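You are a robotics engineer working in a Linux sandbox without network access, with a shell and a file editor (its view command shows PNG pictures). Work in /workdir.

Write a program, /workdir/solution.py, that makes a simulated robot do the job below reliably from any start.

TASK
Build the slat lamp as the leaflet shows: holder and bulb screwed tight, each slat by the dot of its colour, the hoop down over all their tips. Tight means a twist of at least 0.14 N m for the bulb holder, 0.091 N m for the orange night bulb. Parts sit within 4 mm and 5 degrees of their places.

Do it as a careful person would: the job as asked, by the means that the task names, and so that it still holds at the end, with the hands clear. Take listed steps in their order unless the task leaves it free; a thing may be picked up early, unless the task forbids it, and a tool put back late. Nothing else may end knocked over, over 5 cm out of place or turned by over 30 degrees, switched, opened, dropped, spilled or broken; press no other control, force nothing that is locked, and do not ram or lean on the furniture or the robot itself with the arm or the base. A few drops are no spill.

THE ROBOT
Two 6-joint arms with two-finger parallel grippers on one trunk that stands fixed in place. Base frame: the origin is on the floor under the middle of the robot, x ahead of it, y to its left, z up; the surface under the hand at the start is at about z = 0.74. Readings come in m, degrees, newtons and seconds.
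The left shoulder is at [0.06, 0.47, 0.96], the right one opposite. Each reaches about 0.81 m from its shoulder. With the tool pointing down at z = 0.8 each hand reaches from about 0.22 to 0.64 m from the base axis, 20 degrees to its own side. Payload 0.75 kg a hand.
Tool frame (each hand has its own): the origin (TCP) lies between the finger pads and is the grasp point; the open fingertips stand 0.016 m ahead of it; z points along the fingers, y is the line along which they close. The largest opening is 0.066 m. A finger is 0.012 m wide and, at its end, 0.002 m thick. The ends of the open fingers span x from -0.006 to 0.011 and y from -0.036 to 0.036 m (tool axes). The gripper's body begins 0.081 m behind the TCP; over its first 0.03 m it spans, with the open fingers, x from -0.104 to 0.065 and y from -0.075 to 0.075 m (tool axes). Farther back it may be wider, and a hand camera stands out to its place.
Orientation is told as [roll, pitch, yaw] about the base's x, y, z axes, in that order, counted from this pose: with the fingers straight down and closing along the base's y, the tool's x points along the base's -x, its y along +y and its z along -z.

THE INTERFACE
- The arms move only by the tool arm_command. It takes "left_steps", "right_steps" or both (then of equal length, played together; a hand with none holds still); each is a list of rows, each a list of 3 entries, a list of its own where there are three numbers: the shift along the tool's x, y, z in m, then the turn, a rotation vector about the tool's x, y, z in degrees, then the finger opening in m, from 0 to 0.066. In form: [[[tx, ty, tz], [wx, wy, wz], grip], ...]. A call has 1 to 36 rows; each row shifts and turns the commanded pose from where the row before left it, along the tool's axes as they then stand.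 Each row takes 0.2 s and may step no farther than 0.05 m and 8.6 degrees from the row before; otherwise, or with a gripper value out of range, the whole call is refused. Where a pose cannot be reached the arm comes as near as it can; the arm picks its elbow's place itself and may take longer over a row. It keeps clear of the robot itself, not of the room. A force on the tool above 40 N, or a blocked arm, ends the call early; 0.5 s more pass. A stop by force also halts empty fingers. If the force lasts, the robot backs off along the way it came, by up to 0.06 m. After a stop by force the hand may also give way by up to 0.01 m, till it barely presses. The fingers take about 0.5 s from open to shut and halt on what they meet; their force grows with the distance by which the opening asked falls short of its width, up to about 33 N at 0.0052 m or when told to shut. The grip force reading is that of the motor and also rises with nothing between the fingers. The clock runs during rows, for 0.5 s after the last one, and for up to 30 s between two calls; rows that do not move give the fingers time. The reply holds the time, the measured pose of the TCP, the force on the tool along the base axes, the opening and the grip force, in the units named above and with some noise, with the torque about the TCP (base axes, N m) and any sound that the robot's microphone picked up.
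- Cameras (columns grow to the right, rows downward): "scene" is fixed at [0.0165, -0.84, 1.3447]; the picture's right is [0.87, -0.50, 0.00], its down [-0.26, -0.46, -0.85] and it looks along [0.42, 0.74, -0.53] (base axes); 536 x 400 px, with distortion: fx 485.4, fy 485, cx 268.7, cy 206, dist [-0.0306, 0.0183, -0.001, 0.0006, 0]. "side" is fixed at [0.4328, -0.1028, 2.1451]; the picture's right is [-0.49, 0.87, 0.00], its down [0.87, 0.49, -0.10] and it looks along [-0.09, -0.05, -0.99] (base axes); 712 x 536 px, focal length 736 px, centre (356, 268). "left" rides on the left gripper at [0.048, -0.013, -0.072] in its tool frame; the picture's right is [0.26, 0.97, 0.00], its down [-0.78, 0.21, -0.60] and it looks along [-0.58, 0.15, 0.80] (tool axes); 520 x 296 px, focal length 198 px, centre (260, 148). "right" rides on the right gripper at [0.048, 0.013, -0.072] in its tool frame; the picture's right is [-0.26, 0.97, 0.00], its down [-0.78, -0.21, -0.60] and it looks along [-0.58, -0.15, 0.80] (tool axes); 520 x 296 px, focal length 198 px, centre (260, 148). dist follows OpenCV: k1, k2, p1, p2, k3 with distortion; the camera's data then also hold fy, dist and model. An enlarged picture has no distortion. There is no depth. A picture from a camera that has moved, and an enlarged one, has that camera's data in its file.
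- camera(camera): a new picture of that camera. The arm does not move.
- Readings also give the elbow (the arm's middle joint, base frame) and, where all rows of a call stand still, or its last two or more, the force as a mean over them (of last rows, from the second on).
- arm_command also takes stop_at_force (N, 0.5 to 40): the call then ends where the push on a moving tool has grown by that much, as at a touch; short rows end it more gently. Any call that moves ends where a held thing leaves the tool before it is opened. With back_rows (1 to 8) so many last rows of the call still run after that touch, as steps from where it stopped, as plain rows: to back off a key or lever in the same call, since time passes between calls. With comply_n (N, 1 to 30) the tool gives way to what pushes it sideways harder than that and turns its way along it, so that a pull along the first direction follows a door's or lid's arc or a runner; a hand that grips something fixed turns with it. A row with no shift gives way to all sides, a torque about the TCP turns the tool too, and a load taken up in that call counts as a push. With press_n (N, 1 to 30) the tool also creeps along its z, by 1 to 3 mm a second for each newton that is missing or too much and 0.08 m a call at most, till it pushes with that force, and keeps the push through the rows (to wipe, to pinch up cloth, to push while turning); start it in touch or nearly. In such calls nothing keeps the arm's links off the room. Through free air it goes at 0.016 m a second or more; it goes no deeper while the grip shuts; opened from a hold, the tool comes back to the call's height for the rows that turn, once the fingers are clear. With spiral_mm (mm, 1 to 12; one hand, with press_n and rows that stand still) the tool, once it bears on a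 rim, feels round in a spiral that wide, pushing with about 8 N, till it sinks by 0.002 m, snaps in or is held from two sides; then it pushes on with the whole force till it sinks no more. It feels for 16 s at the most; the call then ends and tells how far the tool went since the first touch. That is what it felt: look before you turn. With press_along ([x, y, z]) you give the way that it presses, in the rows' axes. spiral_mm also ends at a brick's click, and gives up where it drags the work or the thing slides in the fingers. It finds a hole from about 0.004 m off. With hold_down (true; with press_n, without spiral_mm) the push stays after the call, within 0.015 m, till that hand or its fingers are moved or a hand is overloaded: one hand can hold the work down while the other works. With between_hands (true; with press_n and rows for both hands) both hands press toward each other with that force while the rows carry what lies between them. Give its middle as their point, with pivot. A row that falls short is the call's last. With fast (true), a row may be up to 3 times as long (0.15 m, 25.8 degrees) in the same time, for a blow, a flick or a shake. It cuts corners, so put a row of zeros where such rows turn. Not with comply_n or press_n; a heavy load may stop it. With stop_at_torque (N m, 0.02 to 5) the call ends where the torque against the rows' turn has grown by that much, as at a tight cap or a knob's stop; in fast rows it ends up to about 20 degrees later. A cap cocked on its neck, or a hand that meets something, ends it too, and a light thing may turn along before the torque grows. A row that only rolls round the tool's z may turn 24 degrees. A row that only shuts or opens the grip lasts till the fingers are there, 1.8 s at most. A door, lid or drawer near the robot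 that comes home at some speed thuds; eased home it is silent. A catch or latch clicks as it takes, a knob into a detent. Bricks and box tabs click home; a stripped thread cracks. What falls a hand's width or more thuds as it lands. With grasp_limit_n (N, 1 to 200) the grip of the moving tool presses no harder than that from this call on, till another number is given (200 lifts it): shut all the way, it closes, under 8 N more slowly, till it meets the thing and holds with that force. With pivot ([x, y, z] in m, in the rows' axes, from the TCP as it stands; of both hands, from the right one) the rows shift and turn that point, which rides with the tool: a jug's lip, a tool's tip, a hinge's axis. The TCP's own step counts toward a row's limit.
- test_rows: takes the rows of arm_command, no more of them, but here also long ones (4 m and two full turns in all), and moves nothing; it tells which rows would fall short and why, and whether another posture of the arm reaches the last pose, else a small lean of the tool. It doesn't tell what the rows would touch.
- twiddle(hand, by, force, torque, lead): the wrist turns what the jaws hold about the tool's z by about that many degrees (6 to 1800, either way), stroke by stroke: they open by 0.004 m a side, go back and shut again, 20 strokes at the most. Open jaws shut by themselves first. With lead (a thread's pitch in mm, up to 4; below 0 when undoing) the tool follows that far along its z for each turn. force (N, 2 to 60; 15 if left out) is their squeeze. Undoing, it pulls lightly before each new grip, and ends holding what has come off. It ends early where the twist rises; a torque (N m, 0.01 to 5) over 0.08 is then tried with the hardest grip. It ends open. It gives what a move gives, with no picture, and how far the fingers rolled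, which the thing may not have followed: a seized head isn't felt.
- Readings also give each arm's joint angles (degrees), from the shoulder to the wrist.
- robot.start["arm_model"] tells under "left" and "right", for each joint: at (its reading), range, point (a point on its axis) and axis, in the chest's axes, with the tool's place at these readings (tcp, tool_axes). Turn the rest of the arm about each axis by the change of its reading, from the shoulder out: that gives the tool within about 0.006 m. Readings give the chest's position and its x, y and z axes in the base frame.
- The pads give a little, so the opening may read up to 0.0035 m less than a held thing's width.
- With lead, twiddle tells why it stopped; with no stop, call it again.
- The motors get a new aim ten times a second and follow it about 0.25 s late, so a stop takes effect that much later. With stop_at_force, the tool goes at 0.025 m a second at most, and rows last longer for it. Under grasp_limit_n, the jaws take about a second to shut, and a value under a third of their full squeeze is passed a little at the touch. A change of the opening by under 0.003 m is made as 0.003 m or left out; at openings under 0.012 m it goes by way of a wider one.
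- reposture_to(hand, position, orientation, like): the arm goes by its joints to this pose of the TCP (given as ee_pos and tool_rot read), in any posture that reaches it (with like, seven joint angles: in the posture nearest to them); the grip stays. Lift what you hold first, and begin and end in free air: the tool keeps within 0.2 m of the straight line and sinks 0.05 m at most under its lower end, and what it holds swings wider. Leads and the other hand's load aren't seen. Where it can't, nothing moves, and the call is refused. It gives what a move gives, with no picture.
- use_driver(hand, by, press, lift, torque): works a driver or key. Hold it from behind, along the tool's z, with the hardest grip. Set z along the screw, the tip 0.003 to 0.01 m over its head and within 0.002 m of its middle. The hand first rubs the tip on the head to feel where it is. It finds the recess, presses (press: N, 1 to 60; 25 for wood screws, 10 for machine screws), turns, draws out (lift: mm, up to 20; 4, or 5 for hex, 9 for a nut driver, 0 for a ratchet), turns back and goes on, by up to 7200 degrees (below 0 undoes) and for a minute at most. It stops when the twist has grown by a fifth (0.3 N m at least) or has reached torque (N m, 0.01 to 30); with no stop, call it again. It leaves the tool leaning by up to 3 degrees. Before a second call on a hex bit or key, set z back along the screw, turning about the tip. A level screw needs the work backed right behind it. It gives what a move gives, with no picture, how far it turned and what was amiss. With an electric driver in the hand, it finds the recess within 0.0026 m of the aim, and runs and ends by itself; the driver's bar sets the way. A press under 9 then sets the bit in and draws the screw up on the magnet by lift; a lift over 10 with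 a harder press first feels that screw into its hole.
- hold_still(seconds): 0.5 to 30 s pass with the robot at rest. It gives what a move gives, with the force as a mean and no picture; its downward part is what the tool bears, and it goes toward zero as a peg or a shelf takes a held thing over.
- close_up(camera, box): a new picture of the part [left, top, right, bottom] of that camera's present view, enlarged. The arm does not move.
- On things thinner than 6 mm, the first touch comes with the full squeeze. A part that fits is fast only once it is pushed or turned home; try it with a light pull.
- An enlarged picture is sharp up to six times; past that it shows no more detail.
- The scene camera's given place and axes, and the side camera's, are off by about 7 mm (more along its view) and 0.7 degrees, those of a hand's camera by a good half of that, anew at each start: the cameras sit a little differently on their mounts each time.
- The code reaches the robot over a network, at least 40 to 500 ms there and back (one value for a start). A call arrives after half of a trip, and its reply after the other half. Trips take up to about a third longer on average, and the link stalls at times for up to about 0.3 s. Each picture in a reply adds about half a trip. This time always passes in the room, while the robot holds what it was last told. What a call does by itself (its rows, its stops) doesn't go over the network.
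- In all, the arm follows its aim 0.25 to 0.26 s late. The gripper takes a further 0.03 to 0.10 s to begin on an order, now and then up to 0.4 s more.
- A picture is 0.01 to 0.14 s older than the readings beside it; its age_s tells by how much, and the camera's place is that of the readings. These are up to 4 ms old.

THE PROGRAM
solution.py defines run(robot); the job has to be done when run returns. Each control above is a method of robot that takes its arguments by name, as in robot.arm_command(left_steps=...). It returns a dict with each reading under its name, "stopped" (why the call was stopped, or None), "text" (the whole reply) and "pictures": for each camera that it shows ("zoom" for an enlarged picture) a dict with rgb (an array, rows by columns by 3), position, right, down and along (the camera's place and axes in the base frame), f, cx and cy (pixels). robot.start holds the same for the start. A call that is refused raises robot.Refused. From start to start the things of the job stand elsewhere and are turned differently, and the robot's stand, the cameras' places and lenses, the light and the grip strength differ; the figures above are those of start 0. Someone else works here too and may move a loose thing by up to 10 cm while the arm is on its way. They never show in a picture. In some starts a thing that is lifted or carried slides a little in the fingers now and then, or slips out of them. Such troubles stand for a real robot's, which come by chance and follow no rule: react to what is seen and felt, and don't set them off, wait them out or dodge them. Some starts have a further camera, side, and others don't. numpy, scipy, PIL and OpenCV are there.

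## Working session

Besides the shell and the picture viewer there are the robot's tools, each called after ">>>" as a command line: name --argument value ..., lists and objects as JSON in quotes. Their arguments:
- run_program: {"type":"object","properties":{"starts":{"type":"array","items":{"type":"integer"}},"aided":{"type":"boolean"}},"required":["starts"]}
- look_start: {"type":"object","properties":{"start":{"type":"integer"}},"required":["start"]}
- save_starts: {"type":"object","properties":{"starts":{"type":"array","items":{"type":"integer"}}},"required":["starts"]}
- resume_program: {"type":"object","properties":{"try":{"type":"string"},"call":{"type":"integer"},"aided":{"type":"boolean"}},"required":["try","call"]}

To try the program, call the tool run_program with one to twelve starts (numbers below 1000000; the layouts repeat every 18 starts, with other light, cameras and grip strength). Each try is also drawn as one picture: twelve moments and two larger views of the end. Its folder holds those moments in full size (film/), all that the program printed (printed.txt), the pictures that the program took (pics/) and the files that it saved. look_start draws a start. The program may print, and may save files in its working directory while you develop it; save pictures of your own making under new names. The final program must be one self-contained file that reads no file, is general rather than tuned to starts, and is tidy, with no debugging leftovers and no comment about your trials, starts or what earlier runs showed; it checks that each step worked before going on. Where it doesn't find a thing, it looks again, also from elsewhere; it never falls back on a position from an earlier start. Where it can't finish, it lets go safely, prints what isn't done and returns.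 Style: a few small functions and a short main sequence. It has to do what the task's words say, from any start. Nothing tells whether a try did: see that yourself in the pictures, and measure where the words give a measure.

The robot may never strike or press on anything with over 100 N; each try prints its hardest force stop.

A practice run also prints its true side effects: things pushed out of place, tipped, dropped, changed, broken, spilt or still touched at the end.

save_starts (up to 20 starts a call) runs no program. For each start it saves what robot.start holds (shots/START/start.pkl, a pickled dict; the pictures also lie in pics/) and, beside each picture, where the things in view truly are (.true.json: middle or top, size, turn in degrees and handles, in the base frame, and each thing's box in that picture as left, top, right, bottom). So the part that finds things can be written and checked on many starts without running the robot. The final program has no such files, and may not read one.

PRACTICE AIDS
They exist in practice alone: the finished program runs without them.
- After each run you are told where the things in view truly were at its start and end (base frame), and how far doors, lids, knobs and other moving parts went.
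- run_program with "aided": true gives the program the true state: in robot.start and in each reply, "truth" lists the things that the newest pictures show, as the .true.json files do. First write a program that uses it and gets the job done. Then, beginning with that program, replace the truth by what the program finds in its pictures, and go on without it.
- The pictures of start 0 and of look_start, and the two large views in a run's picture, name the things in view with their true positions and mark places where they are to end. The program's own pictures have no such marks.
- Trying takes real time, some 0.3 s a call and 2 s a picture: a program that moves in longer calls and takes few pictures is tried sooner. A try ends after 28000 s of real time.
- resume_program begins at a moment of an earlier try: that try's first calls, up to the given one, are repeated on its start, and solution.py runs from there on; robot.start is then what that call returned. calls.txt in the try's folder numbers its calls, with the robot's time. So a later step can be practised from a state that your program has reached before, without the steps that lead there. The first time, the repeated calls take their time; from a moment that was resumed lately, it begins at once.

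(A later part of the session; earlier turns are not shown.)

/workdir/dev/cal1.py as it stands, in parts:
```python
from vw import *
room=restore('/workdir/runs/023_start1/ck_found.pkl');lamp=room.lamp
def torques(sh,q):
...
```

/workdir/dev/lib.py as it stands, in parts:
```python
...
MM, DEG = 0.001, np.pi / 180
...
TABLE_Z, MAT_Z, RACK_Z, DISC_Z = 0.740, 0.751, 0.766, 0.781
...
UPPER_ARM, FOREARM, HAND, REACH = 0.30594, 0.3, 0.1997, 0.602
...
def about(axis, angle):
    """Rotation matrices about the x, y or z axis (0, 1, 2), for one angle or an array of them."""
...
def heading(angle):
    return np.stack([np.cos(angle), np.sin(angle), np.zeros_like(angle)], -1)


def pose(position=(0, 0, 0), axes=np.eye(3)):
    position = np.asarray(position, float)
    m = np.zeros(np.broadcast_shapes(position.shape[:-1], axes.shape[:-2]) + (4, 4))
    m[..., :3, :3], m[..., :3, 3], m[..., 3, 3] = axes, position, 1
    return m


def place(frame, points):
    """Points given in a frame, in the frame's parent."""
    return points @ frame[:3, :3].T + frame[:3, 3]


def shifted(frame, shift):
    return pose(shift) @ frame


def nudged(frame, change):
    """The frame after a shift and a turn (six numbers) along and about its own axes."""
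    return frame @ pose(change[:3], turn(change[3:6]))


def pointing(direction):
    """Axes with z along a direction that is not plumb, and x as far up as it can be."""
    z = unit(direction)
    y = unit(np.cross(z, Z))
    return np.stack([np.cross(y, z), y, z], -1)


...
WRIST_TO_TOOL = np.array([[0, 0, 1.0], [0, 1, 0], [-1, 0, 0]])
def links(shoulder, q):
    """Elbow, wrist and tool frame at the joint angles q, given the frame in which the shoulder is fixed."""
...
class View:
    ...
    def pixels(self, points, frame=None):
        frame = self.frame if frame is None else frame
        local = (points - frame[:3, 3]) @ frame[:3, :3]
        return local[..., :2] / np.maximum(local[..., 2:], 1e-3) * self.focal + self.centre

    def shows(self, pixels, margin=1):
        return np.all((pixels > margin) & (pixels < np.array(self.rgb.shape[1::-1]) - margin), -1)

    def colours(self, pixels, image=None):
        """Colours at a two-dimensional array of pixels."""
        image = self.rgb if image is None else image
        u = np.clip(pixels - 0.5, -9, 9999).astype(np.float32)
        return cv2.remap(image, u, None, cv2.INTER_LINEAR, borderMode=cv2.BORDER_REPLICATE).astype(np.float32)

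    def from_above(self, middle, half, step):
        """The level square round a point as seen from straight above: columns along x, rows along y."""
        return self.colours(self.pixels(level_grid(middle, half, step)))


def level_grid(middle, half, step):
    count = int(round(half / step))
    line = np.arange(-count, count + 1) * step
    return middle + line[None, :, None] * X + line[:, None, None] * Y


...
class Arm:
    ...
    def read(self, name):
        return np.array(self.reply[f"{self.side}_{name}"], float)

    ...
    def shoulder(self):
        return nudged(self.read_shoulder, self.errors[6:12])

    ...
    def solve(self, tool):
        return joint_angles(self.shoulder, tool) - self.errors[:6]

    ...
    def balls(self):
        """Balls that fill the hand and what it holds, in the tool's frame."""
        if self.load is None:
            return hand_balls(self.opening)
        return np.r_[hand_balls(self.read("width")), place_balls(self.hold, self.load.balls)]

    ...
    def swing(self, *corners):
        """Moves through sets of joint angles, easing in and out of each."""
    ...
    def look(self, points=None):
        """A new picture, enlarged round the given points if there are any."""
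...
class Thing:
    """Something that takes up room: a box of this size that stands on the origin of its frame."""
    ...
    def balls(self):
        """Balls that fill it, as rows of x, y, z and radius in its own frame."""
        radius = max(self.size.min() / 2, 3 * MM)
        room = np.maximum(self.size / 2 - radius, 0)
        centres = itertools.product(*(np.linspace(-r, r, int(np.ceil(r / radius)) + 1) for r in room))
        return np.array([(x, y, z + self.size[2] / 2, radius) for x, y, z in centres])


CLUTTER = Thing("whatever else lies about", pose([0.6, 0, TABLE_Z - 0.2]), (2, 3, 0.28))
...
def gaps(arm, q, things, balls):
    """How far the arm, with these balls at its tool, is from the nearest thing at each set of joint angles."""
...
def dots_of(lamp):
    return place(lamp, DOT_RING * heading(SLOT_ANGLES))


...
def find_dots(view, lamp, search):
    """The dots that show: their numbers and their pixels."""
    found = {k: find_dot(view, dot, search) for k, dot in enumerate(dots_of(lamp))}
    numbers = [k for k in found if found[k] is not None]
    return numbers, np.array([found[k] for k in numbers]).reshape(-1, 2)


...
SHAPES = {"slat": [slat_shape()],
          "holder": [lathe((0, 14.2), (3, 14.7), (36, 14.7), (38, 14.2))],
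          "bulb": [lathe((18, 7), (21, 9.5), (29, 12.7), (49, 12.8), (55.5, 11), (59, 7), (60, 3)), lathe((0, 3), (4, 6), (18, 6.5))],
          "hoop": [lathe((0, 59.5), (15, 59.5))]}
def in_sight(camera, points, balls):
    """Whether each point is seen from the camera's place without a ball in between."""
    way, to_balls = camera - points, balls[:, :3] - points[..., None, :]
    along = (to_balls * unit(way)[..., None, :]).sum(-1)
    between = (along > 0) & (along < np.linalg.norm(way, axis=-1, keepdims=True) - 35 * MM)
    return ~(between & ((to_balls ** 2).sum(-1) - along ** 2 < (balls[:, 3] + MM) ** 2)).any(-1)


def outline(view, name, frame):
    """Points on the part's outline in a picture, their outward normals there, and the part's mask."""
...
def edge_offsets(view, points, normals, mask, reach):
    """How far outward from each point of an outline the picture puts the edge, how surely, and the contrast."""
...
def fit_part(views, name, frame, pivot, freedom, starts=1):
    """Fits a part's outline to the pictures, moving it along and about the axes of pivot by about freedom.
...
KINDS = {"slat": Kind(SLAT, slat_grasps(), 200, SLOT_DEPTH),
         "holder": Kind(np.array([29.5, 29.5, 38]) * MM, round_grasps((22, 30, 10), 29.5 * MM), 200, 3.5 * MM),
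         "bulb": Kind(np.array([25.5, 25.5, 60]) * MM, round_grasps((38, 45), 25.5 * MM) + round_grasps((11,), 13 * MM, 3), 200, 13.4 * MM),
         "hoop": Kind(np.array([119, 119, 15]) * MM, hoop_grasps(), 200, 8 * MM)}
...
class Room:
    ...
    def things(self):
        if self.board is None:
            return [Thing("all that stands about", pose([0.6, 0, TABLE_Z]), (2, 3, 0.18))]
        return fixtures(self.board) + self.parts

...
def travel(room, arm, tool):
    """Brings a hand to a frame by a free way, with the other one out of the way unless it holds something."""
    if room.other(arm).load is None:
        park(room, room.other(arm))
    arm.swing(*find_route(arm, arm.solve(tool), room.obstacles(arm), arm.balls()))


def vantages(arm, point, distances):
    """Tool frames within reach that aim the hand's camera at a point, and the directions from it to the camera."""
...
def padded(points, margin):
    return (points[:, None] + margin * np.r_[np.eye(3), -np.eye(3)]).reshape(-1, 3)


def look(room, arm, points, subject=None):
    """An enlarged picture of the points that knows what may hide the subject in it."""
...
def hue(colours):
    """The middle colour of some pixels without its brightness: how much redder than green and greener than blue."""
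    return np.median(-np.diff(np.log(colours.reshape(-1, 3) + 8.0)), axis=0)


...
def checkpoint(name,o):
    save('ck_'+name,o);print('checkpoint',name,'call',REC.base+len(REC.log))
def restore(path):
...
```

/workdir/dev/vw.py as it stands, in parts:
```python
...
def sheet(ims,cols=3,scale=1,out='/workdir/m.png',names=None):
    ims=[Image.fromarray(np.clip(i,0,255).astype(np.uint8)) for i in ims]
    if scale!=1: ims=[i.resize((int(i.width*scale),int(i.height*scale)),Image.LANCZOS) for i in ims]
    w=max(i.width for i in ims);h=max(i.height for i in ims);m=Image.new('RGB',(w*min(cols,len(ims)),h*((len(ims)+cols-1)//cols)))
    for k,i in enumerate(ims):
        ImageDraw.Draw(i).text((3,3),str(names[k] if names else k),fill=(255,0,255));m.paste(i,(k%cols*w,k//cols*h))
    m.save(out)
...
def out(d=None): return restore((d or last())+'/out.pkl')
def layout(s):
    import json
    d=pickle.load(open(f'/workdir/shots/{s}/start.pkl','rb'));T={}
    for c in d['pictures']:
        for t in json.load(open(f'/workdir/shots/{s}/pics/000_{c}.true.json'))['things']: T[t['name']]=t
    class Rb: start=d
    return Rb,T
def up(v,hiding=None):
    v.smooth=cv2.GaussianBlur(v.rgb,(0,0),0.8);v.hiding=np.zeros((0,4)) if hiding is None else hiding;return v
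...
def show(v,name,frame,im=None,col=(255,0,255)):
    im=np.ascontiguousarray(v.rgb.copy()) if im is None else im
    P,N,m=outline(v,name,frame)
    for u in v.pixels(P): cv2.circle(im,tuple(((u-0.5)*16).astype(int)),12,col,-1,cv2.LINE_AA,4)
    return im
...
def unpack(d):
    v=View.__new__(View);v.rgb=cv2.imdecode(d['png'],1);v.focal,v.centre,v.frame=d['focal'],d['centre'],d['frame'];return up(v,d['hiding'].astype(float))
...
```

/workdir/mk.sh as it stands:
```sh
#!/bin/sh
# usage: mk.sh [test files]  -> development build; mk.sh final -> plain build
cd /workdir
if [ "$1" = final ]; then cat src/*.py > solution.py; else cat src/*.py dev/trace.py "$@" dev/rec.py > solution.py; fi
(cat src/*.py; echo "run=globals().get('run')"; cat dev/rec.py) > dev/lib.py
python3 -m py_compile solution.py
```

View /workdir/m.png

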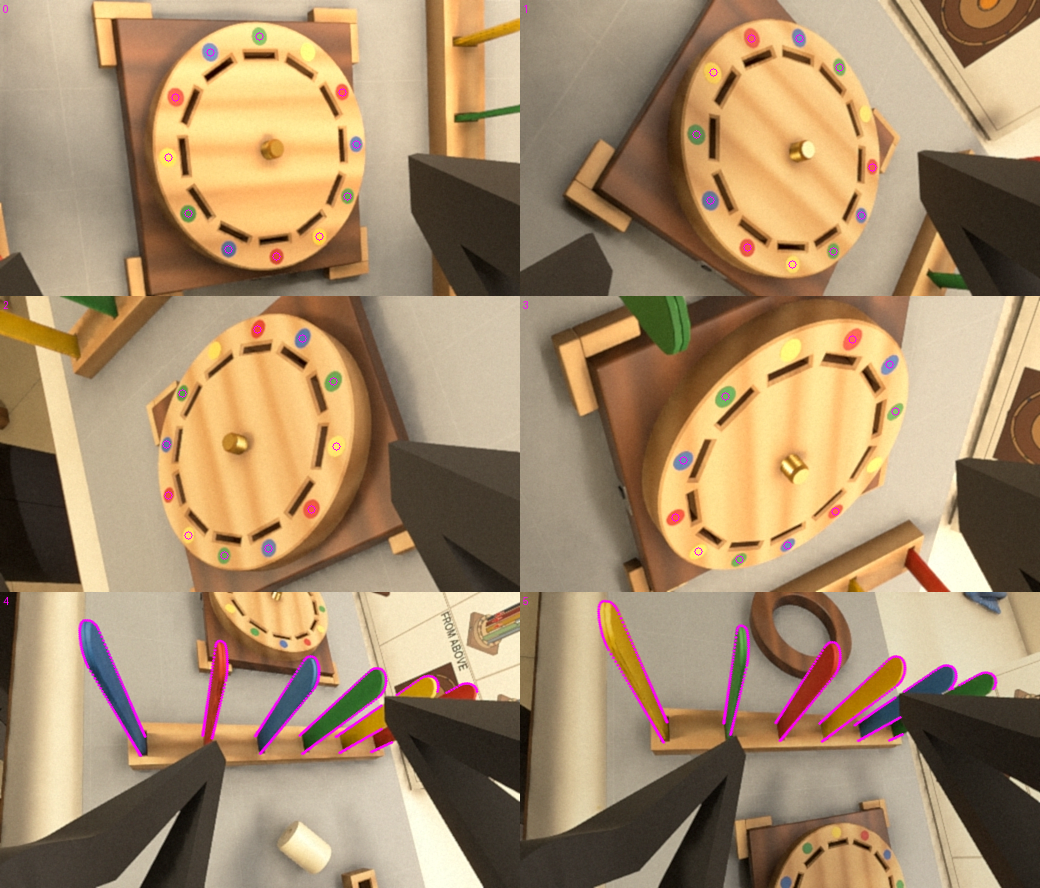

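```bash
cd /workdir && cat > dev/cal3.py <<'E'
from vw import *
def torques(sh,q):
    elbow,wrist,tool=links(sh,q);up=about(2,q[...,0]);fore=up@about(1,q[...,1]+q[...,2]);sh=sh[:3,3]
    ax=[Z+0*elbow,up[...,1],up[...,1],fore[...,0],(fore@about(0,q[...,3]))[...,1],tool[...,:3,2]]
    hand=wrist+0.11*tool[...,:3,2]+0.0*tool[...,:3,0]
    P=[(sh+elbow)/2,(elbow+wrist)/2,hand];M=[1.0,1.2,1.0];O=[sh,sh,elbow,wrist,wrist,wrist]
    return np.stack([sum(m*(np.cross(p-O[i],-Z)*ax[i]).sum(-1) for j,(p,m) in enumerate(zip(P,M)) if j>=[0,0,1,2,2,2][i]) for i in range(6)],-1)*9.81
def fit(arm,lamp,S,F,loss='linear'):
    """F: (views,6,k) joint features"""
    Q=np.array([v.joints for v,_,_ in S]);D=dots_of(lamp);x0=np.r_[arm.errors/arm.ERROR_SIZE,np.zeros(F.shape[2])];e0=arm.errors.copy()
    I=np.concatenate([[i]*len(n) for i,(v,n,p) in enumerate(S)]);P=np.concatenate([D[n] for v,n,p in S]);U=np.concatenate([(p-v.centre)/v.focal for v,n,p in S])
    def f(x):
        arm.errors=x[:18]*arm.ERROR_SIZE;C=(arm.tool(Q+F@x[18:]*DEG)@arm.mount)[I];l=np.einsum('ni,nij->nj',P-C[:,:3,3],C[:,:3,:3]);return np.r_[(l[:,:2]/l[:,2:]-U).ravel()*1000,x]
    r=least_squares(f,x0,loss=loss);e=r.fun[:-len(r.x)];arm.errors=e0;return r.x,np.sqrt(np.mean(e**2))
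def perview(n,j):
    F=np.zeros((n,6,n));F[np.arange(n),j,np.arange(n)]=.5;return F
if __name__=='__main__':
  for s in (117,119,114):
    room=restore(f'/workdir/runs/026_start{s}/ck_cal.pkl');R=room.arms[0];S=R.sightings;n=len(S);Q=np.array([v.joints for v,_,_ in S])
    for j in range(6):
        x,r=fit(R,room.lamp,S,perview(n,j));print(s,j,'%.2f'%r,x[18:]*.5)
    if s==117:print((Q/DEG).round().T,torques(R.read_shoulder,Q).T,sep='\n')
E
cd dev && python3 cal3.py
```

```text
117 0 1.58 [ 0.24  0.07 -0.1  -0.49  0.26  0.11 -0.    0.05  0.16 -0.02 -0.14 -0.39  0.29]
117 1 1.64 [ 0.3  -0.02  0.25 -0.04  0.25 -0.25 -0.26  0.03 -0.02 -0.05 -0.01  0.08 -0.18]
117 2 1.03 [-0.07  0.06  0.13 -0.3   0.14 -0.06 -0.26  0.1   0.16 -0.02 -0.07 -0.51  0.03]
117 3 1.70 [-0.14  0.2  -0.12 -0.05  0.25 -0.09  0.04  0.13  0.05  0.   -0.02 -0.16  0.08]
117 4 0.81 [-0.16 -0.21 -0.21 -0.05  0.41  0.17 -0.04 -0.23 -0.02 -0.03 -0.07  0.04  0.31]
117 5 1.81 [ 0.61  0.33 -0.23  0.31  0.07 -0.68  0.03  0.08 -0.22 -0.09  0.09 -0.52  0.23]
[[ -33.   38.  -13.   -0.   61.   68.   35.   34.   56.   35.    1.    3.   69.]
 [ -59. -105. -116.  -44.  -30.  -58.  -53.  -85.  -78.  -70.  -73.  -22.  -31.]
 [ 103.  129.  134.   35.   25.   93.   76.  125.  121.   94.  101.   23.   35.]
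 [  63.  -30.   46.   25.  -40.  -60.   -3.   53.  -54.    5.   50.   49.  -38.]
 [  96.   19.   46.  100.  105.   60.   60.   14.   30.   47.   58.  112.  101.]
 [  42. -124. -150. -141. -141. -138. -135.   75.  121.  148.  149.  119.  151.]]
[[ 0.    0.    0.    0.    0.    0.    0.    0.    0.    0.    0.    0.    0.  ]
 [ 7.13  3.02  1.49 10.43 11.49  8.33  9.35  5.02  5.56  7.41  6.72 11.8  11.4 ]
 [ 2.95  5.07  5.    4.61  4.49  3.98  4.48  4.27  3.91  4.7   4.37  4.29  4.42]
 [-0.69  0.16 -0.53 -0.45  0.67  0.66  0.05 -0.16  0.32 -0.07 -0.62 -0.75  0.65]
 [-0.79  0.66  0.24 -0.   -0.1  -0.33  0.14  0.3   0.04  0.37 -0.11 -0.29 -0.25]
 [-0.    0.    0.   -0.   -0.    0.   -0.   -0.    0.    0.   -0.   -0.    0.  ]]
119 0 0.40 [-0.06  0.11  0.04  0.04 -0.01 -0.06 -0.06 -0.   -0.03 -0.02  0.07 -0.01  0.  ]
119 1 0.57 [-0.04 -0.09 -0.03  0.05  0.08 -0.16  0.11  0.04  0.    0.03  0.03  0.02  0.05]
119 2 0.45 [-0.01 -0.15 -0.09  0.01  0.   -0.03  0.11  0.06 -0.06 -0.09 -0.08 -0.06  0.03]
119 3 0.47 [ 0.07 -0.02 -0.06  0.04 -0.02 -0.1  -0.08  0.02  0.09  0.02  0.03  0.01  0.03]
119 4 0.35 [ 0.02 -0.04  0.    0.08  0.05 -0.07 -0.   -0.02 -0.01  0.   -0.04 -0.01  0.07]
119 5 0.57 [ 0.07 -0.21  0.06  0.13  0.02  0.13 -0.11  0.02 -0.03 -0.01 -0.22 -0.04  0.17]
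114 0 0.39 [ 0.03  0.04  0.02 -0.1   0.01  0.04  0.02 -0.04 -0.03 -0.06 -0.    0.02  0.02]
114 1 0.43 [-0.   -0.14 -0.1   0.07 -0.04 -0.05 -0.16  0.04  0.    0.   -0.05  0.02 -0.07]
114 2 0.42 [-0.01 -0.04  0.04  0.12  0.01 -0.04 -0.07  0.09  0.05  0.05 -0.04 -0.   -0.04]
114 3 0.38 [ 0.11 -0.05  0.01 -0.02 -0.02  0.05  0.05 -0.01 -0.01 -0.04 -0.04  0.06  0.02]
114 4 0.45 [-0.09 -0.04  0.01  0.05  0.05 -0.04 -0.02  0.09  0.05  0.04 -0.08 -0.05 -0.06]
114 5 0.51 [ 0.2  -0.05  0.04 -0.21  0.01  0.09 -0.13  0.12  0.04 -0.04 -0.07  0.   -0.01]
```

```bash
cd /workdir && cat > dev/t.py <<'E'
def run(robot):
    room=restore('/workdir/runs/026_start117/ck_cal.pkl');R=room.arms[0]
    for a in room.arms: a.reply=robot.start if 'right_width' in robot.start else a.reply
    tools,_,dist=vantages(R,room.lamp[:3,3],(.17,.2,.25,.3));q=R.solve(tools)
    q=q[(gaps(R,q,room.things()+[CLUTTER],R.balls())>35*MM)&(abs(q[:,3])<1.3)&(abs(q[:,5])<2.7)];rng=np.random.default_rng(0);q=list(q[rng.choice(len(q),45)])
    S=[]
    def see():
        v=R.look(padded(dots_of(room.lamp),12*MM));n,p=find_dots(v,room.lamp,6*MM)
        v.rgb=v.smooth=None;v.drive=R.drive.copy();v.goal=R.goal.copy();v.wrench=np.r_[R.read('wrist_force'),R.read('wrist_torque')]
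        if len(n)>=6: S.append((v,n,p))
    while q:
        k=np.argmin([abs(a-R.goal).sum() for a in q]);g=q.pop(k)
        try:
            travel(room,R,R.tool(g));see()
            d=-R.drive*np.array([1,1,1,2,2,2])*DEG
            R.swing(g-d,g);see()
        except Trouble as e: print(e)
    R.extra=S;print(len(S));checkpoint('big',room)
E
./mk.sh dev/t.py
```

```text
(no output)
```

>>> resume_program --try "026_start117" --call 71 --aided true

```text
start 117: the program ran to its end; ended at 484 s after 180 calls; force stops 0; side effects: none; picture: runs/027_start117/film.png
truly, at the start (base frame, m): shade slat middle [0.374, -0.345, 0.813], turned -90.0 degrees; shade slat middle [0.328, -0.035, 0.813], turned -90.0 degrees; shade slat middle [0.466, -0.345, 0.813], turned -90.0 degrees; shade slat middle [0.512, -0.035, 0.813], turned -90.0 degrees; shade slat middle [0.42, -0.035, 0.813], turned -90.0 degrees; shade slat middle [0.512, -0.345, 0.813], turned -90.0 degrees; shade slat middle [0.558, -0.035, 0.813], turned -90.0 degrees; shade slat middle [0.328, -0.345, 0.813], turned -90.0 degrees; shade slat middle [0.558, -0.345, 0.813], turned -90.0 degrees; shade slat middle [0.466, -0.035, 0.813], turned -90.0 degrees; shade slat middle [0.374, -0.035, 0.813], turned -90.0 degrees; shade slat middle [0.42, -0.345, 0.813], turned -90.0 degrees; grooved hoop middle [0.466, 0.109, 0.758], turned -131.0 degrees; bulb holder middle [0.405, -0.53, 0.766], turned -112.0 degrees; orange night bulb middle [0.549, -0.601, 0.752], turned 110.0 degrees; slotted lamp base middle [0.455, -0.19, 0.771], turned -90.0 degrees
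truly, at the end (base frame, m): shade slat middle [0.374, -0.345, 0.813], turned -90.0 degrees; shade slat middle [0.328, -0.035, 0.813], turned -90.0 degrees; shade slat middle [0.466, -0.345, 0.813], turned -90.0 degrees; shade slat middle [0.512, -0.035, 0.813], turned -90.0 degrees; shade slat middle [0.42, -0.035, 0.813], turned -90.0 degrees; shade slat middle [0.512, -0.345, 0.813], turned -90.0 degrees; shade slat middle [0.558, -0.035, 0.813], turned -90.0 degrees; shade slat middle [0.328, -0.345, 0.813], turned -90.0 degrees; shade slat middle [0.558, -0.345, 0.813], turned -90.0 degrees; shade slat middle [0.466, -0.035, 0.813], turned -90.0 degrees; shade slat middle [0.374, -0.035, 0.813], turned -90.0 degrees; shade slat middle [0.42, -0.345, 0.813], turned -90.0 degrees; grooved hoop middle [0.466, 0.109, 0.758], turned -131.0 degrees; bulb holder middle [0.405, -0.53, 0.766], turned -112.0 degrees; orange night bulb middle [0.549, -0.601, 0.752], turned 110.0 degrees; slotted lamp base middle [0.455, -0.19, 0.771], turned -90.0 degrees
90
checkpoint big call 251
```

```bash
cd /workdir && cat > dev/q.py <<'E'
from cal3 import *
room=restore(f'/workdir/runs/027_start117/ck_big.pkl');R=room.arms[0];S=R.extra;n=len(S);Q=np.array([v.joints for v,_,_ in S]);T=torques(R.read_shoulder,Q);DR=np.array([v.drive for v,_,_ in S])
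dg=lambda A:A[:,:,None]*np.eye(6)
M={'g':dg(T*[0,.15,.3,.5,.5,.5]),'b':dg(DR*.3),'G':dg(np.tanh(T/.05)*.3),'s':dg(np.sin(Q)),'c':dg(np.cos(Q)),'S':dg(np.sin(2*Q)*.3),'C':dg(np.cos(2*Q)*.3)}
print('%.2f'%fit(R,room.lamp,S,np.zeros((n,6,0)))[1])
for mode in('g','b','G','sc','SC','gb','Gb','gGb','gGbscSC'):
    x,r=fit(R,room.lamp,S,np.concatenate([M[m] for m in mode],2));print(mode,'%.2f'%r,x[18:] if len(mode)<4 else '')
E
cd dev && python3 q.py
```

```text
1.54
g 1.50 [ 0.   -0.21  0.02  0.3   0.22  0.  ]
b 1.51 [ 0.01  0.04 -0.02 -0.    0.01 -0.01]
G 1.47 [ 0.    0.12 -0.45  0.19  0.1   0.  ]
sc 1.27 [ 0.35 -0.25 -0.49 -0.24 -0.29 -0.   -0.06  0.44 -0.05  0.24  0.06  0.03]
SC 1.27 [ 0.26 -0.55 -0.3  -0.27  0.07  0.02 -0.4   0.27  0.33  0.25  0.17 -0.13]
gb 1.47 [-0.   -0.21  0.04  0.31  0.22  0.    0.01  0.04 -0.02 -0.    0.01 -0.01]
Gb 1.44 [ 0.    0.13 -0.45  0.19  0.1  -0.    0.01  0.04 -0.02 -0.    0.01 -0.01]
gGb 1.41 [ 0.   -0.18 -0.05 -0.06  0.07 -0.    0.    0.56 -0.58  0.2   0.08 -0.    0.01  0.04 -0.02 -0.    0.01 -0.01]
gGbscSC 1.13 
```

```bash
cd /workdir && cat > dev/cal4.py <<'E'
from cal3 import *
def lin(R,lamp,S):
    """residual r, base jacobian (scaled), joint jacobian per obs (per deg)"""
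    x,_=fit(R,lamp,S,np.zeros((len(S),6,0)));R.errors=x*R.ERROR_SIZE
    Q=np.array([v.joints for v,_,_ in S]);D=dots_of(lamp)
    I=np.concatenate([[i]*len(n) for i,(v,n,p) in enumerate(S)]);P=np.concatenate([D[n] for v,n,p in S]);U=np.concatenate([(p-v.centre)/v.focal for v,n,p in S])
    def res(C):
        C=C[I];l=np.einsum('ni,nij->nj',P-C[:,:3,3],C[:,:3,:3]);return (l[:,:2]/l[:,2:]-U).ravel()*1000
    def f(x,dq=0):
        R.errors=x*R.ERROR_SIZE;return res(R.tool(Q+dq)@R.mount)
    r=f(x);J=np.array([(f(x+1e-3*e)-r)/1e-3 for e in np.eye(18)]).T;Jq=np.array([(f(x,1e-3*DEG*e)-r)/1e-3 for e in np.eye(6)]).T
    f(x);return r,J,Jq,np.repeat(I,2),Q,x,res
def solve(r,J,x,A):
    M=np.c_[J,A];y=np.linalg.solve(M.T@M+np.eye(M.shape[1]),-M.T@r-np.r_[x,np.zeros(A.shape[1])]);return np.sqrt(np.mean((r+M@y)**2)),y[18:],r+M@y
def geo(R,Q,res,r):
    """6-dof errors after every link"""
    cols=[]
    for link in range(6):
        for k in range(6):
            d=np.zeros(6);d[k]=1e-6;T=np.repeat(R.shoulder[None],len(Q),0);q=Q+R.errors[:6]
            for j,(ax,L) in enumerate(zip((2,1,1,0,1,0),(0,UPPER_ARM,FOREARM,0,0,0))):
                T=T@pose(axes=about(ax,q[:,j]))@pose([L,0,0])
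                if j==link: T=T@nudged(np.eye(4),d)
            cols.append((res(T@pose(axes=WRIST_TO_TOOL)@pose(HAND*Z)@R.mount)-r)/1e-6*(2*MM if k<3 else .3*DEG))
    return np.array(cols).T
if __name__=='__main__':
    room=restore(f'/workdir/runs/027_start117/ck_big.pkl');R=room.arms[0];S=R.extra
    r,J,Jq,I,Q,x,res=lin(R,room.lamp,S)
    G=geo(R,Q,res,r);e,y,rr=solve(r,J,x,G);print('geo %.2f'%e);print(y.reshape(6,6))
    for j in range(6):
        print(j,np.array([solve(r,J,x,Jq[:,j:j+1]*np.c_[np.sin(k*Q[I,j]),np.cos(k*Q[I,j])]*.3)[0] for k in range(1,21)]))
    m=np.array([r[I==i].reshape(-1,2).mean(0) for i in range(len(S))]);print(m[::2].T.round(1),(m[1::2]-m[::2]).T.round(1),sep='\n')
E
cd dev && python3 cal4.py
```

```text
geo 0.98
[[-1.09 -0.14 -0.07  0.47  0.14  0.09]
 [-0.45 -0.14 -0.52 -0.72 -0.28 -0.82]
 [-0.17 -0.14  0.24  0.2  -0.09 -0.93]
 [-0.17  0.13  0.68  0.2  -0.13 -0.3 ]
 [-0.08  0.13 -0.73  0.01 -0.13 -0.04]
 [-0.08 -0.12 -0.05  0.01  0.    0.02]]
0 [1.49 1.48 1.48 1.47 1.47 1.48 1.49 1.49 1.5  1.49 1.49 1.49 1.49 1.49 1.5  1.5  1.51 1.51 1.51 1.52]
1 [1.48 1.48 1.48 1.48 1.47 1.47 1.47 1.48 1.49 1.51 1.52 1.53 1.53 1.53 1.53 1.53 1.54 1.54 1.54 1.54]
2 [1.41 1.42 1.42 1.42 1.44 1.48 1.52 1.54 1.53 1.53 1.54 1.53 1.51 1.49 1.51 1.53 1.53 1.54 1.54 1.54]
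3 [1.46 1.45 1.43 1.45 1.5  1.47 1.43 1.45 1.49 1.53 1.54 1.54 1.54 1.54 1.54 1.54 1.54 1.54 1.54 1.54]
4 [1.46 1.47 1.47 1.48 1.48 1.48 1.5  1.51 1.52 1.52 1.53 1.53 1.54 1.54 1.53 1.53 1.53 1.53 1.54 1.54]
5 [1.54 1.54 1.53 1.54 1.54 1.54 1.53 1.54 1.53 1.53 1.54 1.54 1.54 1.53 1.54 1.54 1.54 1.54 1.53 1.53]
[[-2.  -1.1 -1.2  0.1  1.3  0.1 -0.2  1.1  0.9  1.   0.6  0.6 -1.5  0.8  1.2 -0.1  0.6  0.1 -1.5  0.3 -0.9 -2.  -1.8 -0.3 -2.4 -0.5  0.8  0.7  1.  -0.1  1.6 -1.1 -0.3 -0.6 -2.  -2.7  5.3
   3.4 -0.   0.3  0.1  1.4 -1.8  2.2 -0.4]
 [ 2.1  0.7 -0.9  0.7  0.6  0.2 -0.3  0.3  1.3  1.5  0.3  0.5  0.7  0.8 -0.2 -1.1  0.3  0.8 -0.6 -1.1 -1.2  0.9  0.7 -1.  -1.1  0.9  0.8 -0.5  1.2 -0.1  0.1 -0.3 -1.3  1.5  0.2 -0.4 -0.1
  -3.7 -4.3  0.1 -0.2  0.3 -1.5 -0.4  0.9]]
[[ 0.   2.2  1.4  0.8 -0.8  0.5  1.5  0.4 -1.3 -1.8 -1.4 -0.2  1.6 -0.8  0.2  0.3 -0.1 -0.1  0.2 -0.8  0.4  0.7  0.7 -1.6  1.5 -2.4 -1.3 -0.7 -0.6  0.8 -0.7  1.2  0.3 -3.  -0.3  0.3 -3.4
   2.8 -3.2  0.6  1.6  1.7  2.1  0.1 -1.4]
 [-1.4  1.4  0.5 -0.1  0.3 -0.   1.5 -0.4 -0.5 -0.   0.5 -0.3  0.2 -0.3  0.   1.3 -0.6 -0.8 -0.3 -0.2  1.9 -1.6 -2.  -0.3  0.6 -0.8  0.7  0.9 -1.2 -0.7  0.2  0.   0.3 -0.3  2.4  0.8  0.
   1.2  0.5 -1.4 -0.8 -0.7  1.   1.3  1.1]]
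```

```bash
cd /workdir && cat > dev/q.py <<'E'
from vw import *
ims=[];N=[]
for s,ks in ((110,(0,1,3,4)),(114,(2,3,5)),(124,(0,1,3,7)),(117,(2,))):
    O=[o for o in out(f'/workdir/runs/026_start{s}') if o[0]=='tile']
    for k in ks: v=unpack(O[k][2]);ims.append(v.rgb);N.append(f'{s} {k} d{np.linalg.norm(v.frame[:3,3]-O[k][1]):.2f} f{v.focal:.0f}')
sheet(ims,3,0.9,names=N)
E
cd dev && rm -f ../m.png && python3 q.py
```

```text
(no output)
```

View /workdir/m.png

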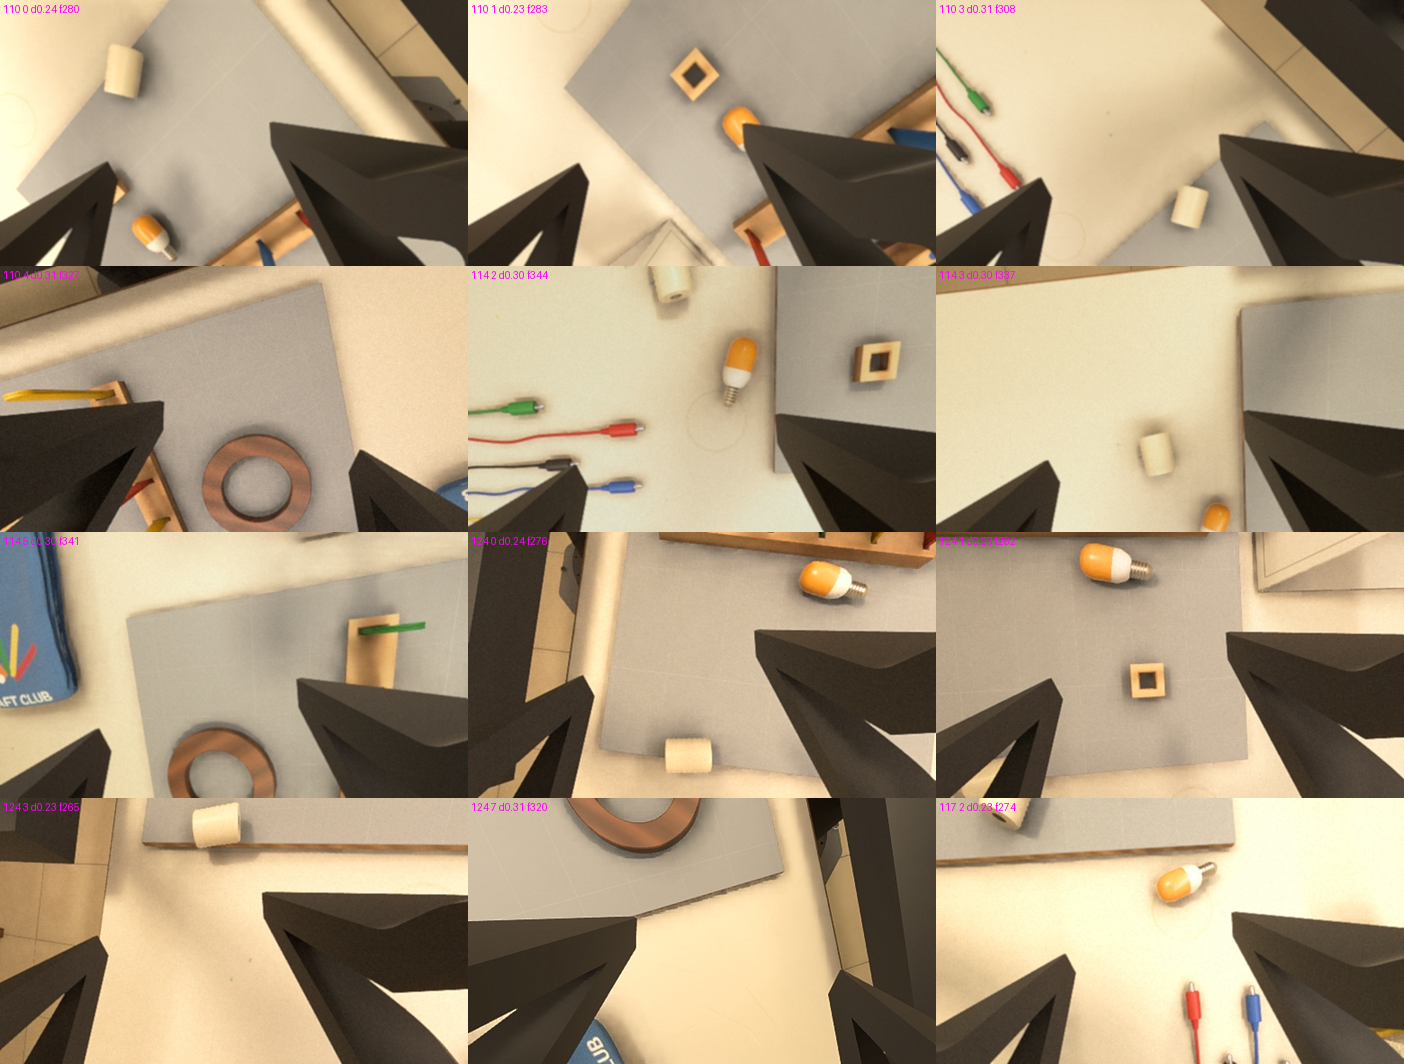

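```bash
cd /workdir && cat > dev/scan1.py <<'E'
from vw import *
PAINT={"slat":np.linspace(20,110,15)[:,None]*Z*MM,"holder":np.linspace(7,31,15)[:,None]*Z*MM,"bulb":np.linspace(34,53,15)[:,None]*Z*MM,"hoop":48*MM*heading(np.arange(15)*24*DEG)+15*MM*Z}
def edge_field(image):
    """The strength of the edge at each pixel, times the cosine and sine of twice its direction."""
    light = np.log(cv2.GaussianBlur(image, (0, 0), 1) + 20)
    light = light - 0.6 * light.mean(-1, keepdims=True)
    across, down = (cv2.Sobel(light, cv2.CV_32F, k, 1 - k, ksize=1) for k in (1, 0))
    change = np.sqrt((across ** 2 + down ** 2).sum(-1, keepdims=True))
    return np.dstack([(across ** 2 - down ** 2).sum(-1), 2 * (across * down).sum(-1)]) / (change + 1e-6) / (change + 0.02)
def resting(name,size,spot,count=24):
    if name=='hoop': return pose(spot)[None]
    lying = pointing(heading(np.arange(count) * 2*np.pi/count)) @ about(2, np.pi / 2 * (name == "slat"))
    return pose(spot + Z * size.min() / 2, lying) @ pose(-Z * size / 2)
def scan(view,name,spot,half,colour=None):
    size=KINDS[name].size;step=1.5*MM;level=spot+Z*size.min()/2;pad=size.max()/2+12*MM
    top=view.from_above(level,half+pad,step)
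    field=edge_field(top)*view.shows(view.pixels(level_grid(level,half+pad,step)),3)[...,None]
    n=int(round(pad/step));found=[];camera=view.frame[:3,3]
    def flat(points): 
        way=points-camera;return ((camera+way*(level[2]-camera[2])/way[:,2:]-level)[:,:2]/step+n)
    if colour is not None: field=np.dstack([field,np.exp(-((-np.diff(np.log(top+8))-colour)**2).sum(-1)/.3**2)])
    for frame in resting(name,size,spot):
        mask=np.zeros((2*n+1,2*n+1,3),np.float32)
        for shape in SHAPES[name]: cv2.fillConvexPoly(mask,cv2.convexHull((flat(place(frame,shape))*16).astype(np.int32)),(1,1,1),shift=4)
        pattern=edge_field(mask);pattern/=np.linalg.norm(pattern,axis=2).sum()
        if colour is not None:
            paint=np.zeros(mask.shape[:2],np.float32);np.add.at(paint,tuple(flat(place(frame,PAINT[name])).round().astype(int).T[::-1]),.5/15);pattern=np.dstack([pattern,paint])
        match=cv2.matchTemplate(field.astype(np.float32),pattern.astype(np.float32),cv2.TM_CCORR)
        for j,i in zip(*np.nonzero((match==cv2.dilate(match,np.ones((15,15))))&(match>.2))):
            found.append((match[j,i],shifted(frame,np.r_[np.array([i,j])-(len(match)-1)/2,0]*step)))
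    found.sort(key=lambda c:-c[0]);keep=[]
    for s,f in found:
        m=place(f,Z*size/2)
        if all(np.linalg.norm(m-place(g,Z*size/2))>20*MM for _,g in keep): keep.append((s,f))
    return keep[:4]
TN={'holder':'bulb holder','bulb':'orange night bulb','hoop':'grooved hoop'}
COL={'holder':(.13,.25),'bulb':(.42,1.0),'hoop':(.42,.33)}
if __name__=='__main__':
  for s in (109,110,111,113,114,117,119,124):
    d=f'/workdir/runs/026_start{s}';O=[o for o in out(d) if o[0]=='tile'];room=restore(d+'/ck_cal.pkl');Rb,T=layout(s%18);off=room.lamp[:3,3]-np.r_[T['slotted lamp base']['centre'][:2],DISC_Z]
    for name in TN:
        c=np.array(T[TN[name]]['centre'])+off;good=[];bad=[]
        for o in O:
            v=unpack(o[2])
            for sc,f in scan(v,name,np.r_[o[1][:2],MAT_Z-.004],.1,COL[name]):
                m=place(f,Z*KINDS[name].size/2)
                if np.linalg.norm((m-c)[:2])<.015: good.append(f'{sc:.2f}'+str(hue(v.colours(v.pixels(place(f,PAINT[name]))[None])).round(2)))
                else: bad.append(sc)
        print(s,name.ljust(6),' '.join(good),'  bad',np.sort(bad)[::-1][:5])
E
cd dev && time python3 scan1.py
```

```text
109 holder 0.78[0.12 0.17]   bad [1.02 1.01 0.95 0.95 0.92]
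109 bulb   0.88[0.37 0.91]   bad [0.78 0.69 0.64 0.53 0.53]
109 hoop   0.86[0.31 0.27] 0.68[0.16 0.24] 1.07[0.34 0.34] 1.04[0.31 0.25]   bad [0.54 0.47 0.42 0.42 0.41]
110 holder 1.14[0.12 0.28] 1.07[0.08 0.23]   bad [1.   0.86 0.85 0.81 0.79]
110 bulb   0.79[0.39 0.9 ] 0.75[0.39 1.  ]   bad [0.65 0.57 0.51 0.51 0.5 ]
110 hoop   1.06[0.33 0.25] 1.24[0.35 0.3 ]   bad [0.39 0.37 0.36 0.36 0.36]
111 holder 1.10[0.13 0.32] 1.21[0.07 0.24]   bad [0.92 0.87 0.84 0.84 0.83]
111 bulb   0.86[0.27 0.71]   bad [0.7  0.67 0.59 0.56 0.55]
111 hoop   1.18[0.38 0.41] 1.04[0.36 0.36]   bad [0.68 0.52 0.41 0.4  0.4 ]
113 holder 1.09[0.   0.16] 0.95[0.01 0.18]   bad [0.99 0.94 0.92 0.88 0.87]
113 bulb   0.66[0.07 0.33]   bad [0.58 0.55 0.54 0.53 0.51]
113 hoop   0.48[0.16 0.24] 0.89[0.32 0.34] 1.12[0.35 0.37] 0.62[0.33 0.28]   bad [0.41 0.39 0.36 0.36 0.33]
114 holder 0.99[0.07 0.23]   bad [0.98 0.84 0.83 0.83 0.82]
114 bulb   1.04[0.41 1.05]   bad [0.81 0.79 0.62 0.59 0.53]
114 hoop   1.24[0.33 0.35] 0.63[0.35 0.34]   bad [0.48 0.38 0.38 0.37 0.35]
117 holder 0.98[0.   0.16] 0.83[0.19 0.33]   bad [1.   0.88 0.86 0.84 0.82]
117 bulb      bad [0.72 0.65 0.62 0.54 0.5 ]
117 hoop   1.00[0.36 0.33] 1.26[0.39 0.38]   bad [0.51 0.49 0.38 0.37 0.37]
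119 holder 1.15[0.03 0.18] 1.09[0.02 0.16]   bad [1.   0.88 0.86 0.82 0.81]
119 bulb   0.98[0.37 0.92] 0.96[0.41 1.07]   bad [0.76 0.76 0.72 0.69 0.65]
119 hoop   0.89[0.31 0.25] 1.23[0.33 0.34]   bad [0.53 0.42 0.39 0.39 0.38]
124 holder 1.06[0.11 0.29] 1.11[0.1  0.27]   bad [0.99 0.92 0.88 0.87 0.86]
124 bulb   0.70[0.51 1.11] 0.98[0.41 0.94]   bad [0.84 0.77 0.63 0.54 0.5 ]
124 hoop   1.28[0.35 0.34]   bad [0.44 0.39 0.39 0.39 0.38]
real	0m23.989s
user	0m23.815s
sys	0m0.405s
```

```bash
cd /workdir && sed -i 's#\.sum(-1)/\.3\*\*2)#.sum(-1)/(.2+.3*np.linalg.norm(colour))**2)#; s#^COL=.*#COL={"holder":(.07,.22),"bulb":(.36,.92),"hoop":(.35,.33)}#' dev/scan1.py && cat > dev/q.py <<'E'
from scan1 import *
def crop(v,name,f,lab):
    im=show(v,name,f);u=v.pixels(place(f,Z*KINDS[name].size/2));im=cv2.getRectSubPix(im,(120,120),(float(u[0]),float(u[1])));cv2.putText(im,lab,(2,115),0,.45,(255,0,0));return im
def weakest(v,name,f):
    P,N,m=outline(v,name,f);c=edge_offsets(v,P,N,m,4)[2];W=np.exp(6*(N@N.T-1));return (W@c/W.sum(1)).min()
ims=[]
for name in('holder','bulb'):
  R=[]
  for s in (109,110,111,113,114,117,119,124):
    d=f'/workdir/runs/026_start{s}';O=[o for o in out(d) if o[0]=='tile'][:4];room=restore(d+'/ck_cal.pkl');Rb,T=layout(s%18);off=room.lamp[:3,3]-np.r_[T['slotted lamp base']['centre'][:2],DISC_Z]
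    c=np.array(T[TN[name]]['centre'])+off
    for o in O:
        v=unpack(o[2])
        for sc,f in scan(v,name,np.r_[o[1][:2],MAT_Z-.004],.1,COL[name]):
            th=Thing(name,f,KINDS[name].size);P=place(f,PAINT[name])
            if in_sight(v.frame[:3,3],P,v.hiding).mean()<.7: continue
            f,cl=fit_part([v],name,f,pose(th.middle),np.array([3*MM,3*MM,3*MM,DEG,DEG,8*DEG]),2)
            if cl>.3: R.append((cl,weakest(v,name,f),sc,np.linalg.norm((th.middle-c)[:2])<.015,v,f))
  R.sort(key=lambda r:-r[0]);ims+=[crop(r[4],name,r[5],f'{r[0]:.2f} {r[1]:.2f} {r[2]:.2f}'+'*'*int(r[3])) for r in R[:33]]
sheet(ims,11)
E
cd dev && rm -f ../m.png && time python3 q.py
```

```text
real	0m23.307s
user	0m23.209s
sys	0m0.236s
```

View /workdir/m.png

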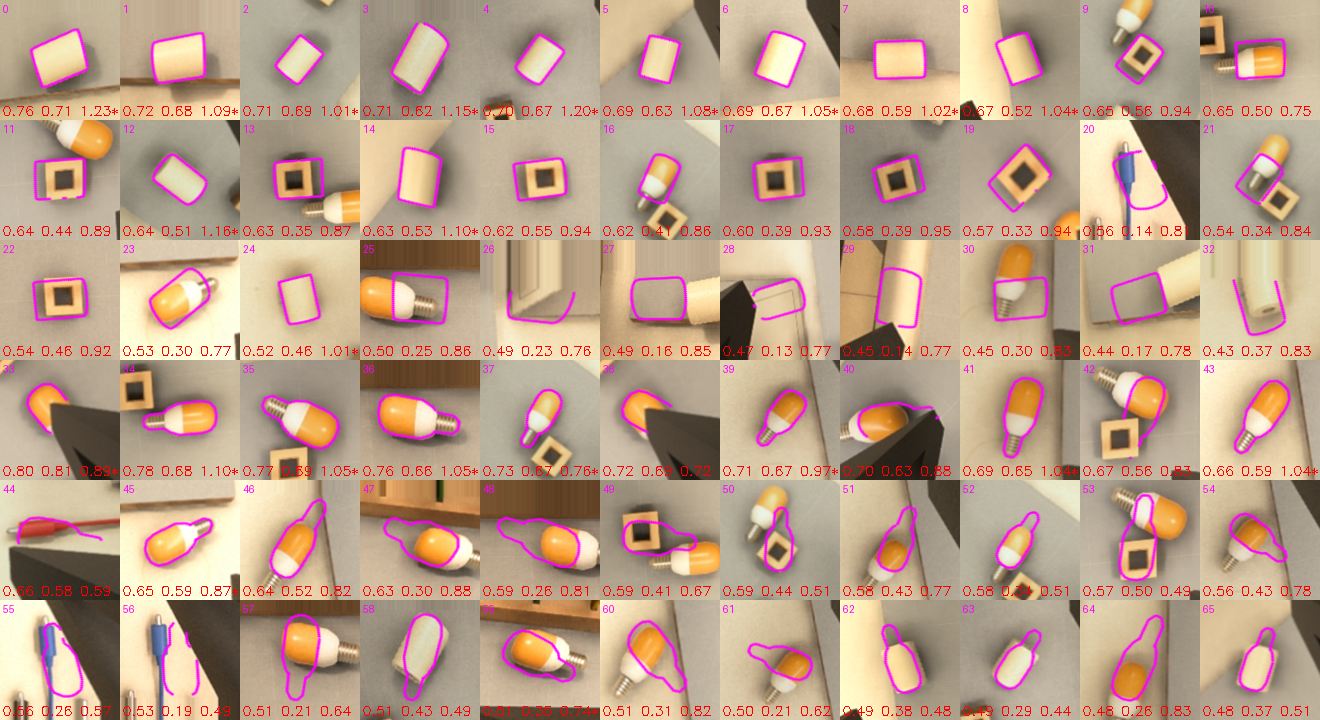

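```bash
cd /workdir && cat > dev/q.py <<'E'
from scan1 import *
def weakest(v,name,f):
    P,N,m=outline(v,name,f);c=edge_offsets(v,P,N,m,4)[2];W=np.exp(6*(N@N.T-1));return (W@c/W.sum(1)).min()
H={c:[] for c in 'brgy'};Wk=[]
for s in (109,110,111,113,114,117,119,124):
    d=f'/workdir/runs/026_start{s}';O=[o for o in out(d) if o[0]=='fit'];room=restore(d+'/ck_cal.pkl')
    for o in O:
        v=unpack(o[2][0]);k=np.argmin([np.linalg.norm(p.frame[:3,3]-o[4][:3,3]) for p in room.parts]);P=place(o[4],PAINT['slat']);ok=in_sight(v.frame[:3,3],P,v.hiding)&v.shows(v.pixels(P))
        if ok.sum()>6: H['byrgbrgyybrg'[k]].append(hue(v.colours(v.pixels(P[ok])[None])));Wk.append((o[5],weakest(v,'slat',o[4])))
for c in H: print(c,len(H[c]),np.percentile(H[c],[0,10,50,90,100],axis=0).T)
print(np.percentile(Wk,[0,5,25,50,100],axis=0).T)
for d in ('023_start1','024_start1'):
    print(d,' '.join(f"{o[1][0]}{o[5]:.2f}/{weakest(unpack(o[2][0]),o[1],o[4]):.2f}" for o in out('/workdir/runs/'+d) if o[0]=='fit'))
E
cd dev && python3 q.py
```

```text
b 23 [[-0.46 -0.42 -0.34 -0.26 -0.23]
 [-0.26 -0.25 -0.19 -0.14 -0.13]]
r 16 [[0.93 0.97 0.99 1.05 1.16]
 [0.4  0.42 0.49 0.59 0.61]]
g 16 [[-0.73 -0.68 -0.56 -0.41 -0.39]
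 [ 0.78  0.79  0.85  0.89  0.9 ]]
y 23 [[0.25 0.27 0.32 0.38 0.41]
 [1.51 1.53 2.6  2.72 2.79]]
[[0.81 0.82 0.84 0.86 0.88]
 [0.75 0.79 0.82 0.85 0.89]]
023_start1 s0.88/0.88 s0.87/0.84 s0.88/0.88 s0.89/0.87 s0.87/0.85 s0.84/0.84 s0.89/0.86 s0.85/0.86 s0.89/0.90 s0.89/0.88 s0.86/0.86 s0.88/0.88 h0.72/0.60 h0.73/0.64 h0.64/0.57 h0.75/0.69 b0.74/0.69 b0.69/0.73 b0.68/0.64 b0.81/0.77
024_start1 s0.87/0.82 s0.87/0.88 s0.86/0.88 s0.87/0.89 s0.87/0.88 s0.87/0.89 s0.87/0.89
```

```bash
cd /workdir && cat > dev/q.py <<'E'
from scan1 import *
H=[]
for s in (109,110,111,113,114,117,119,124):
    room=restore(f'/workdir/runs/026_start{s}/ck_cal.pkl')
    for arm in room.arms:
        seen = np.concatenate([view.colours(view.pixels(dots_of(room.lamp))[None], view.smooth) for view, _, _ in arm.sightings])
        H+=list(np.array([hue(seen[:, slot]) for slot in range(12)]).reshape(3,4,2))
print(np.percentile(H,[0,50,100],axis=0).transpose(1,2,0).reshape(4,6))
E
cd dev && python3 q.py
```

```text
[[-0.54 -0.39 -0.31  0.51  0.58  0.66]
 [-0.27 -0.2  -0.15 -0.31 -0.26 -0.21]
 [ 0.83  0.91  1.02  0.17  0.22  0.28]
 [ 0.02  0.09  0.14  0.55  0.69  0.8 ]]
```

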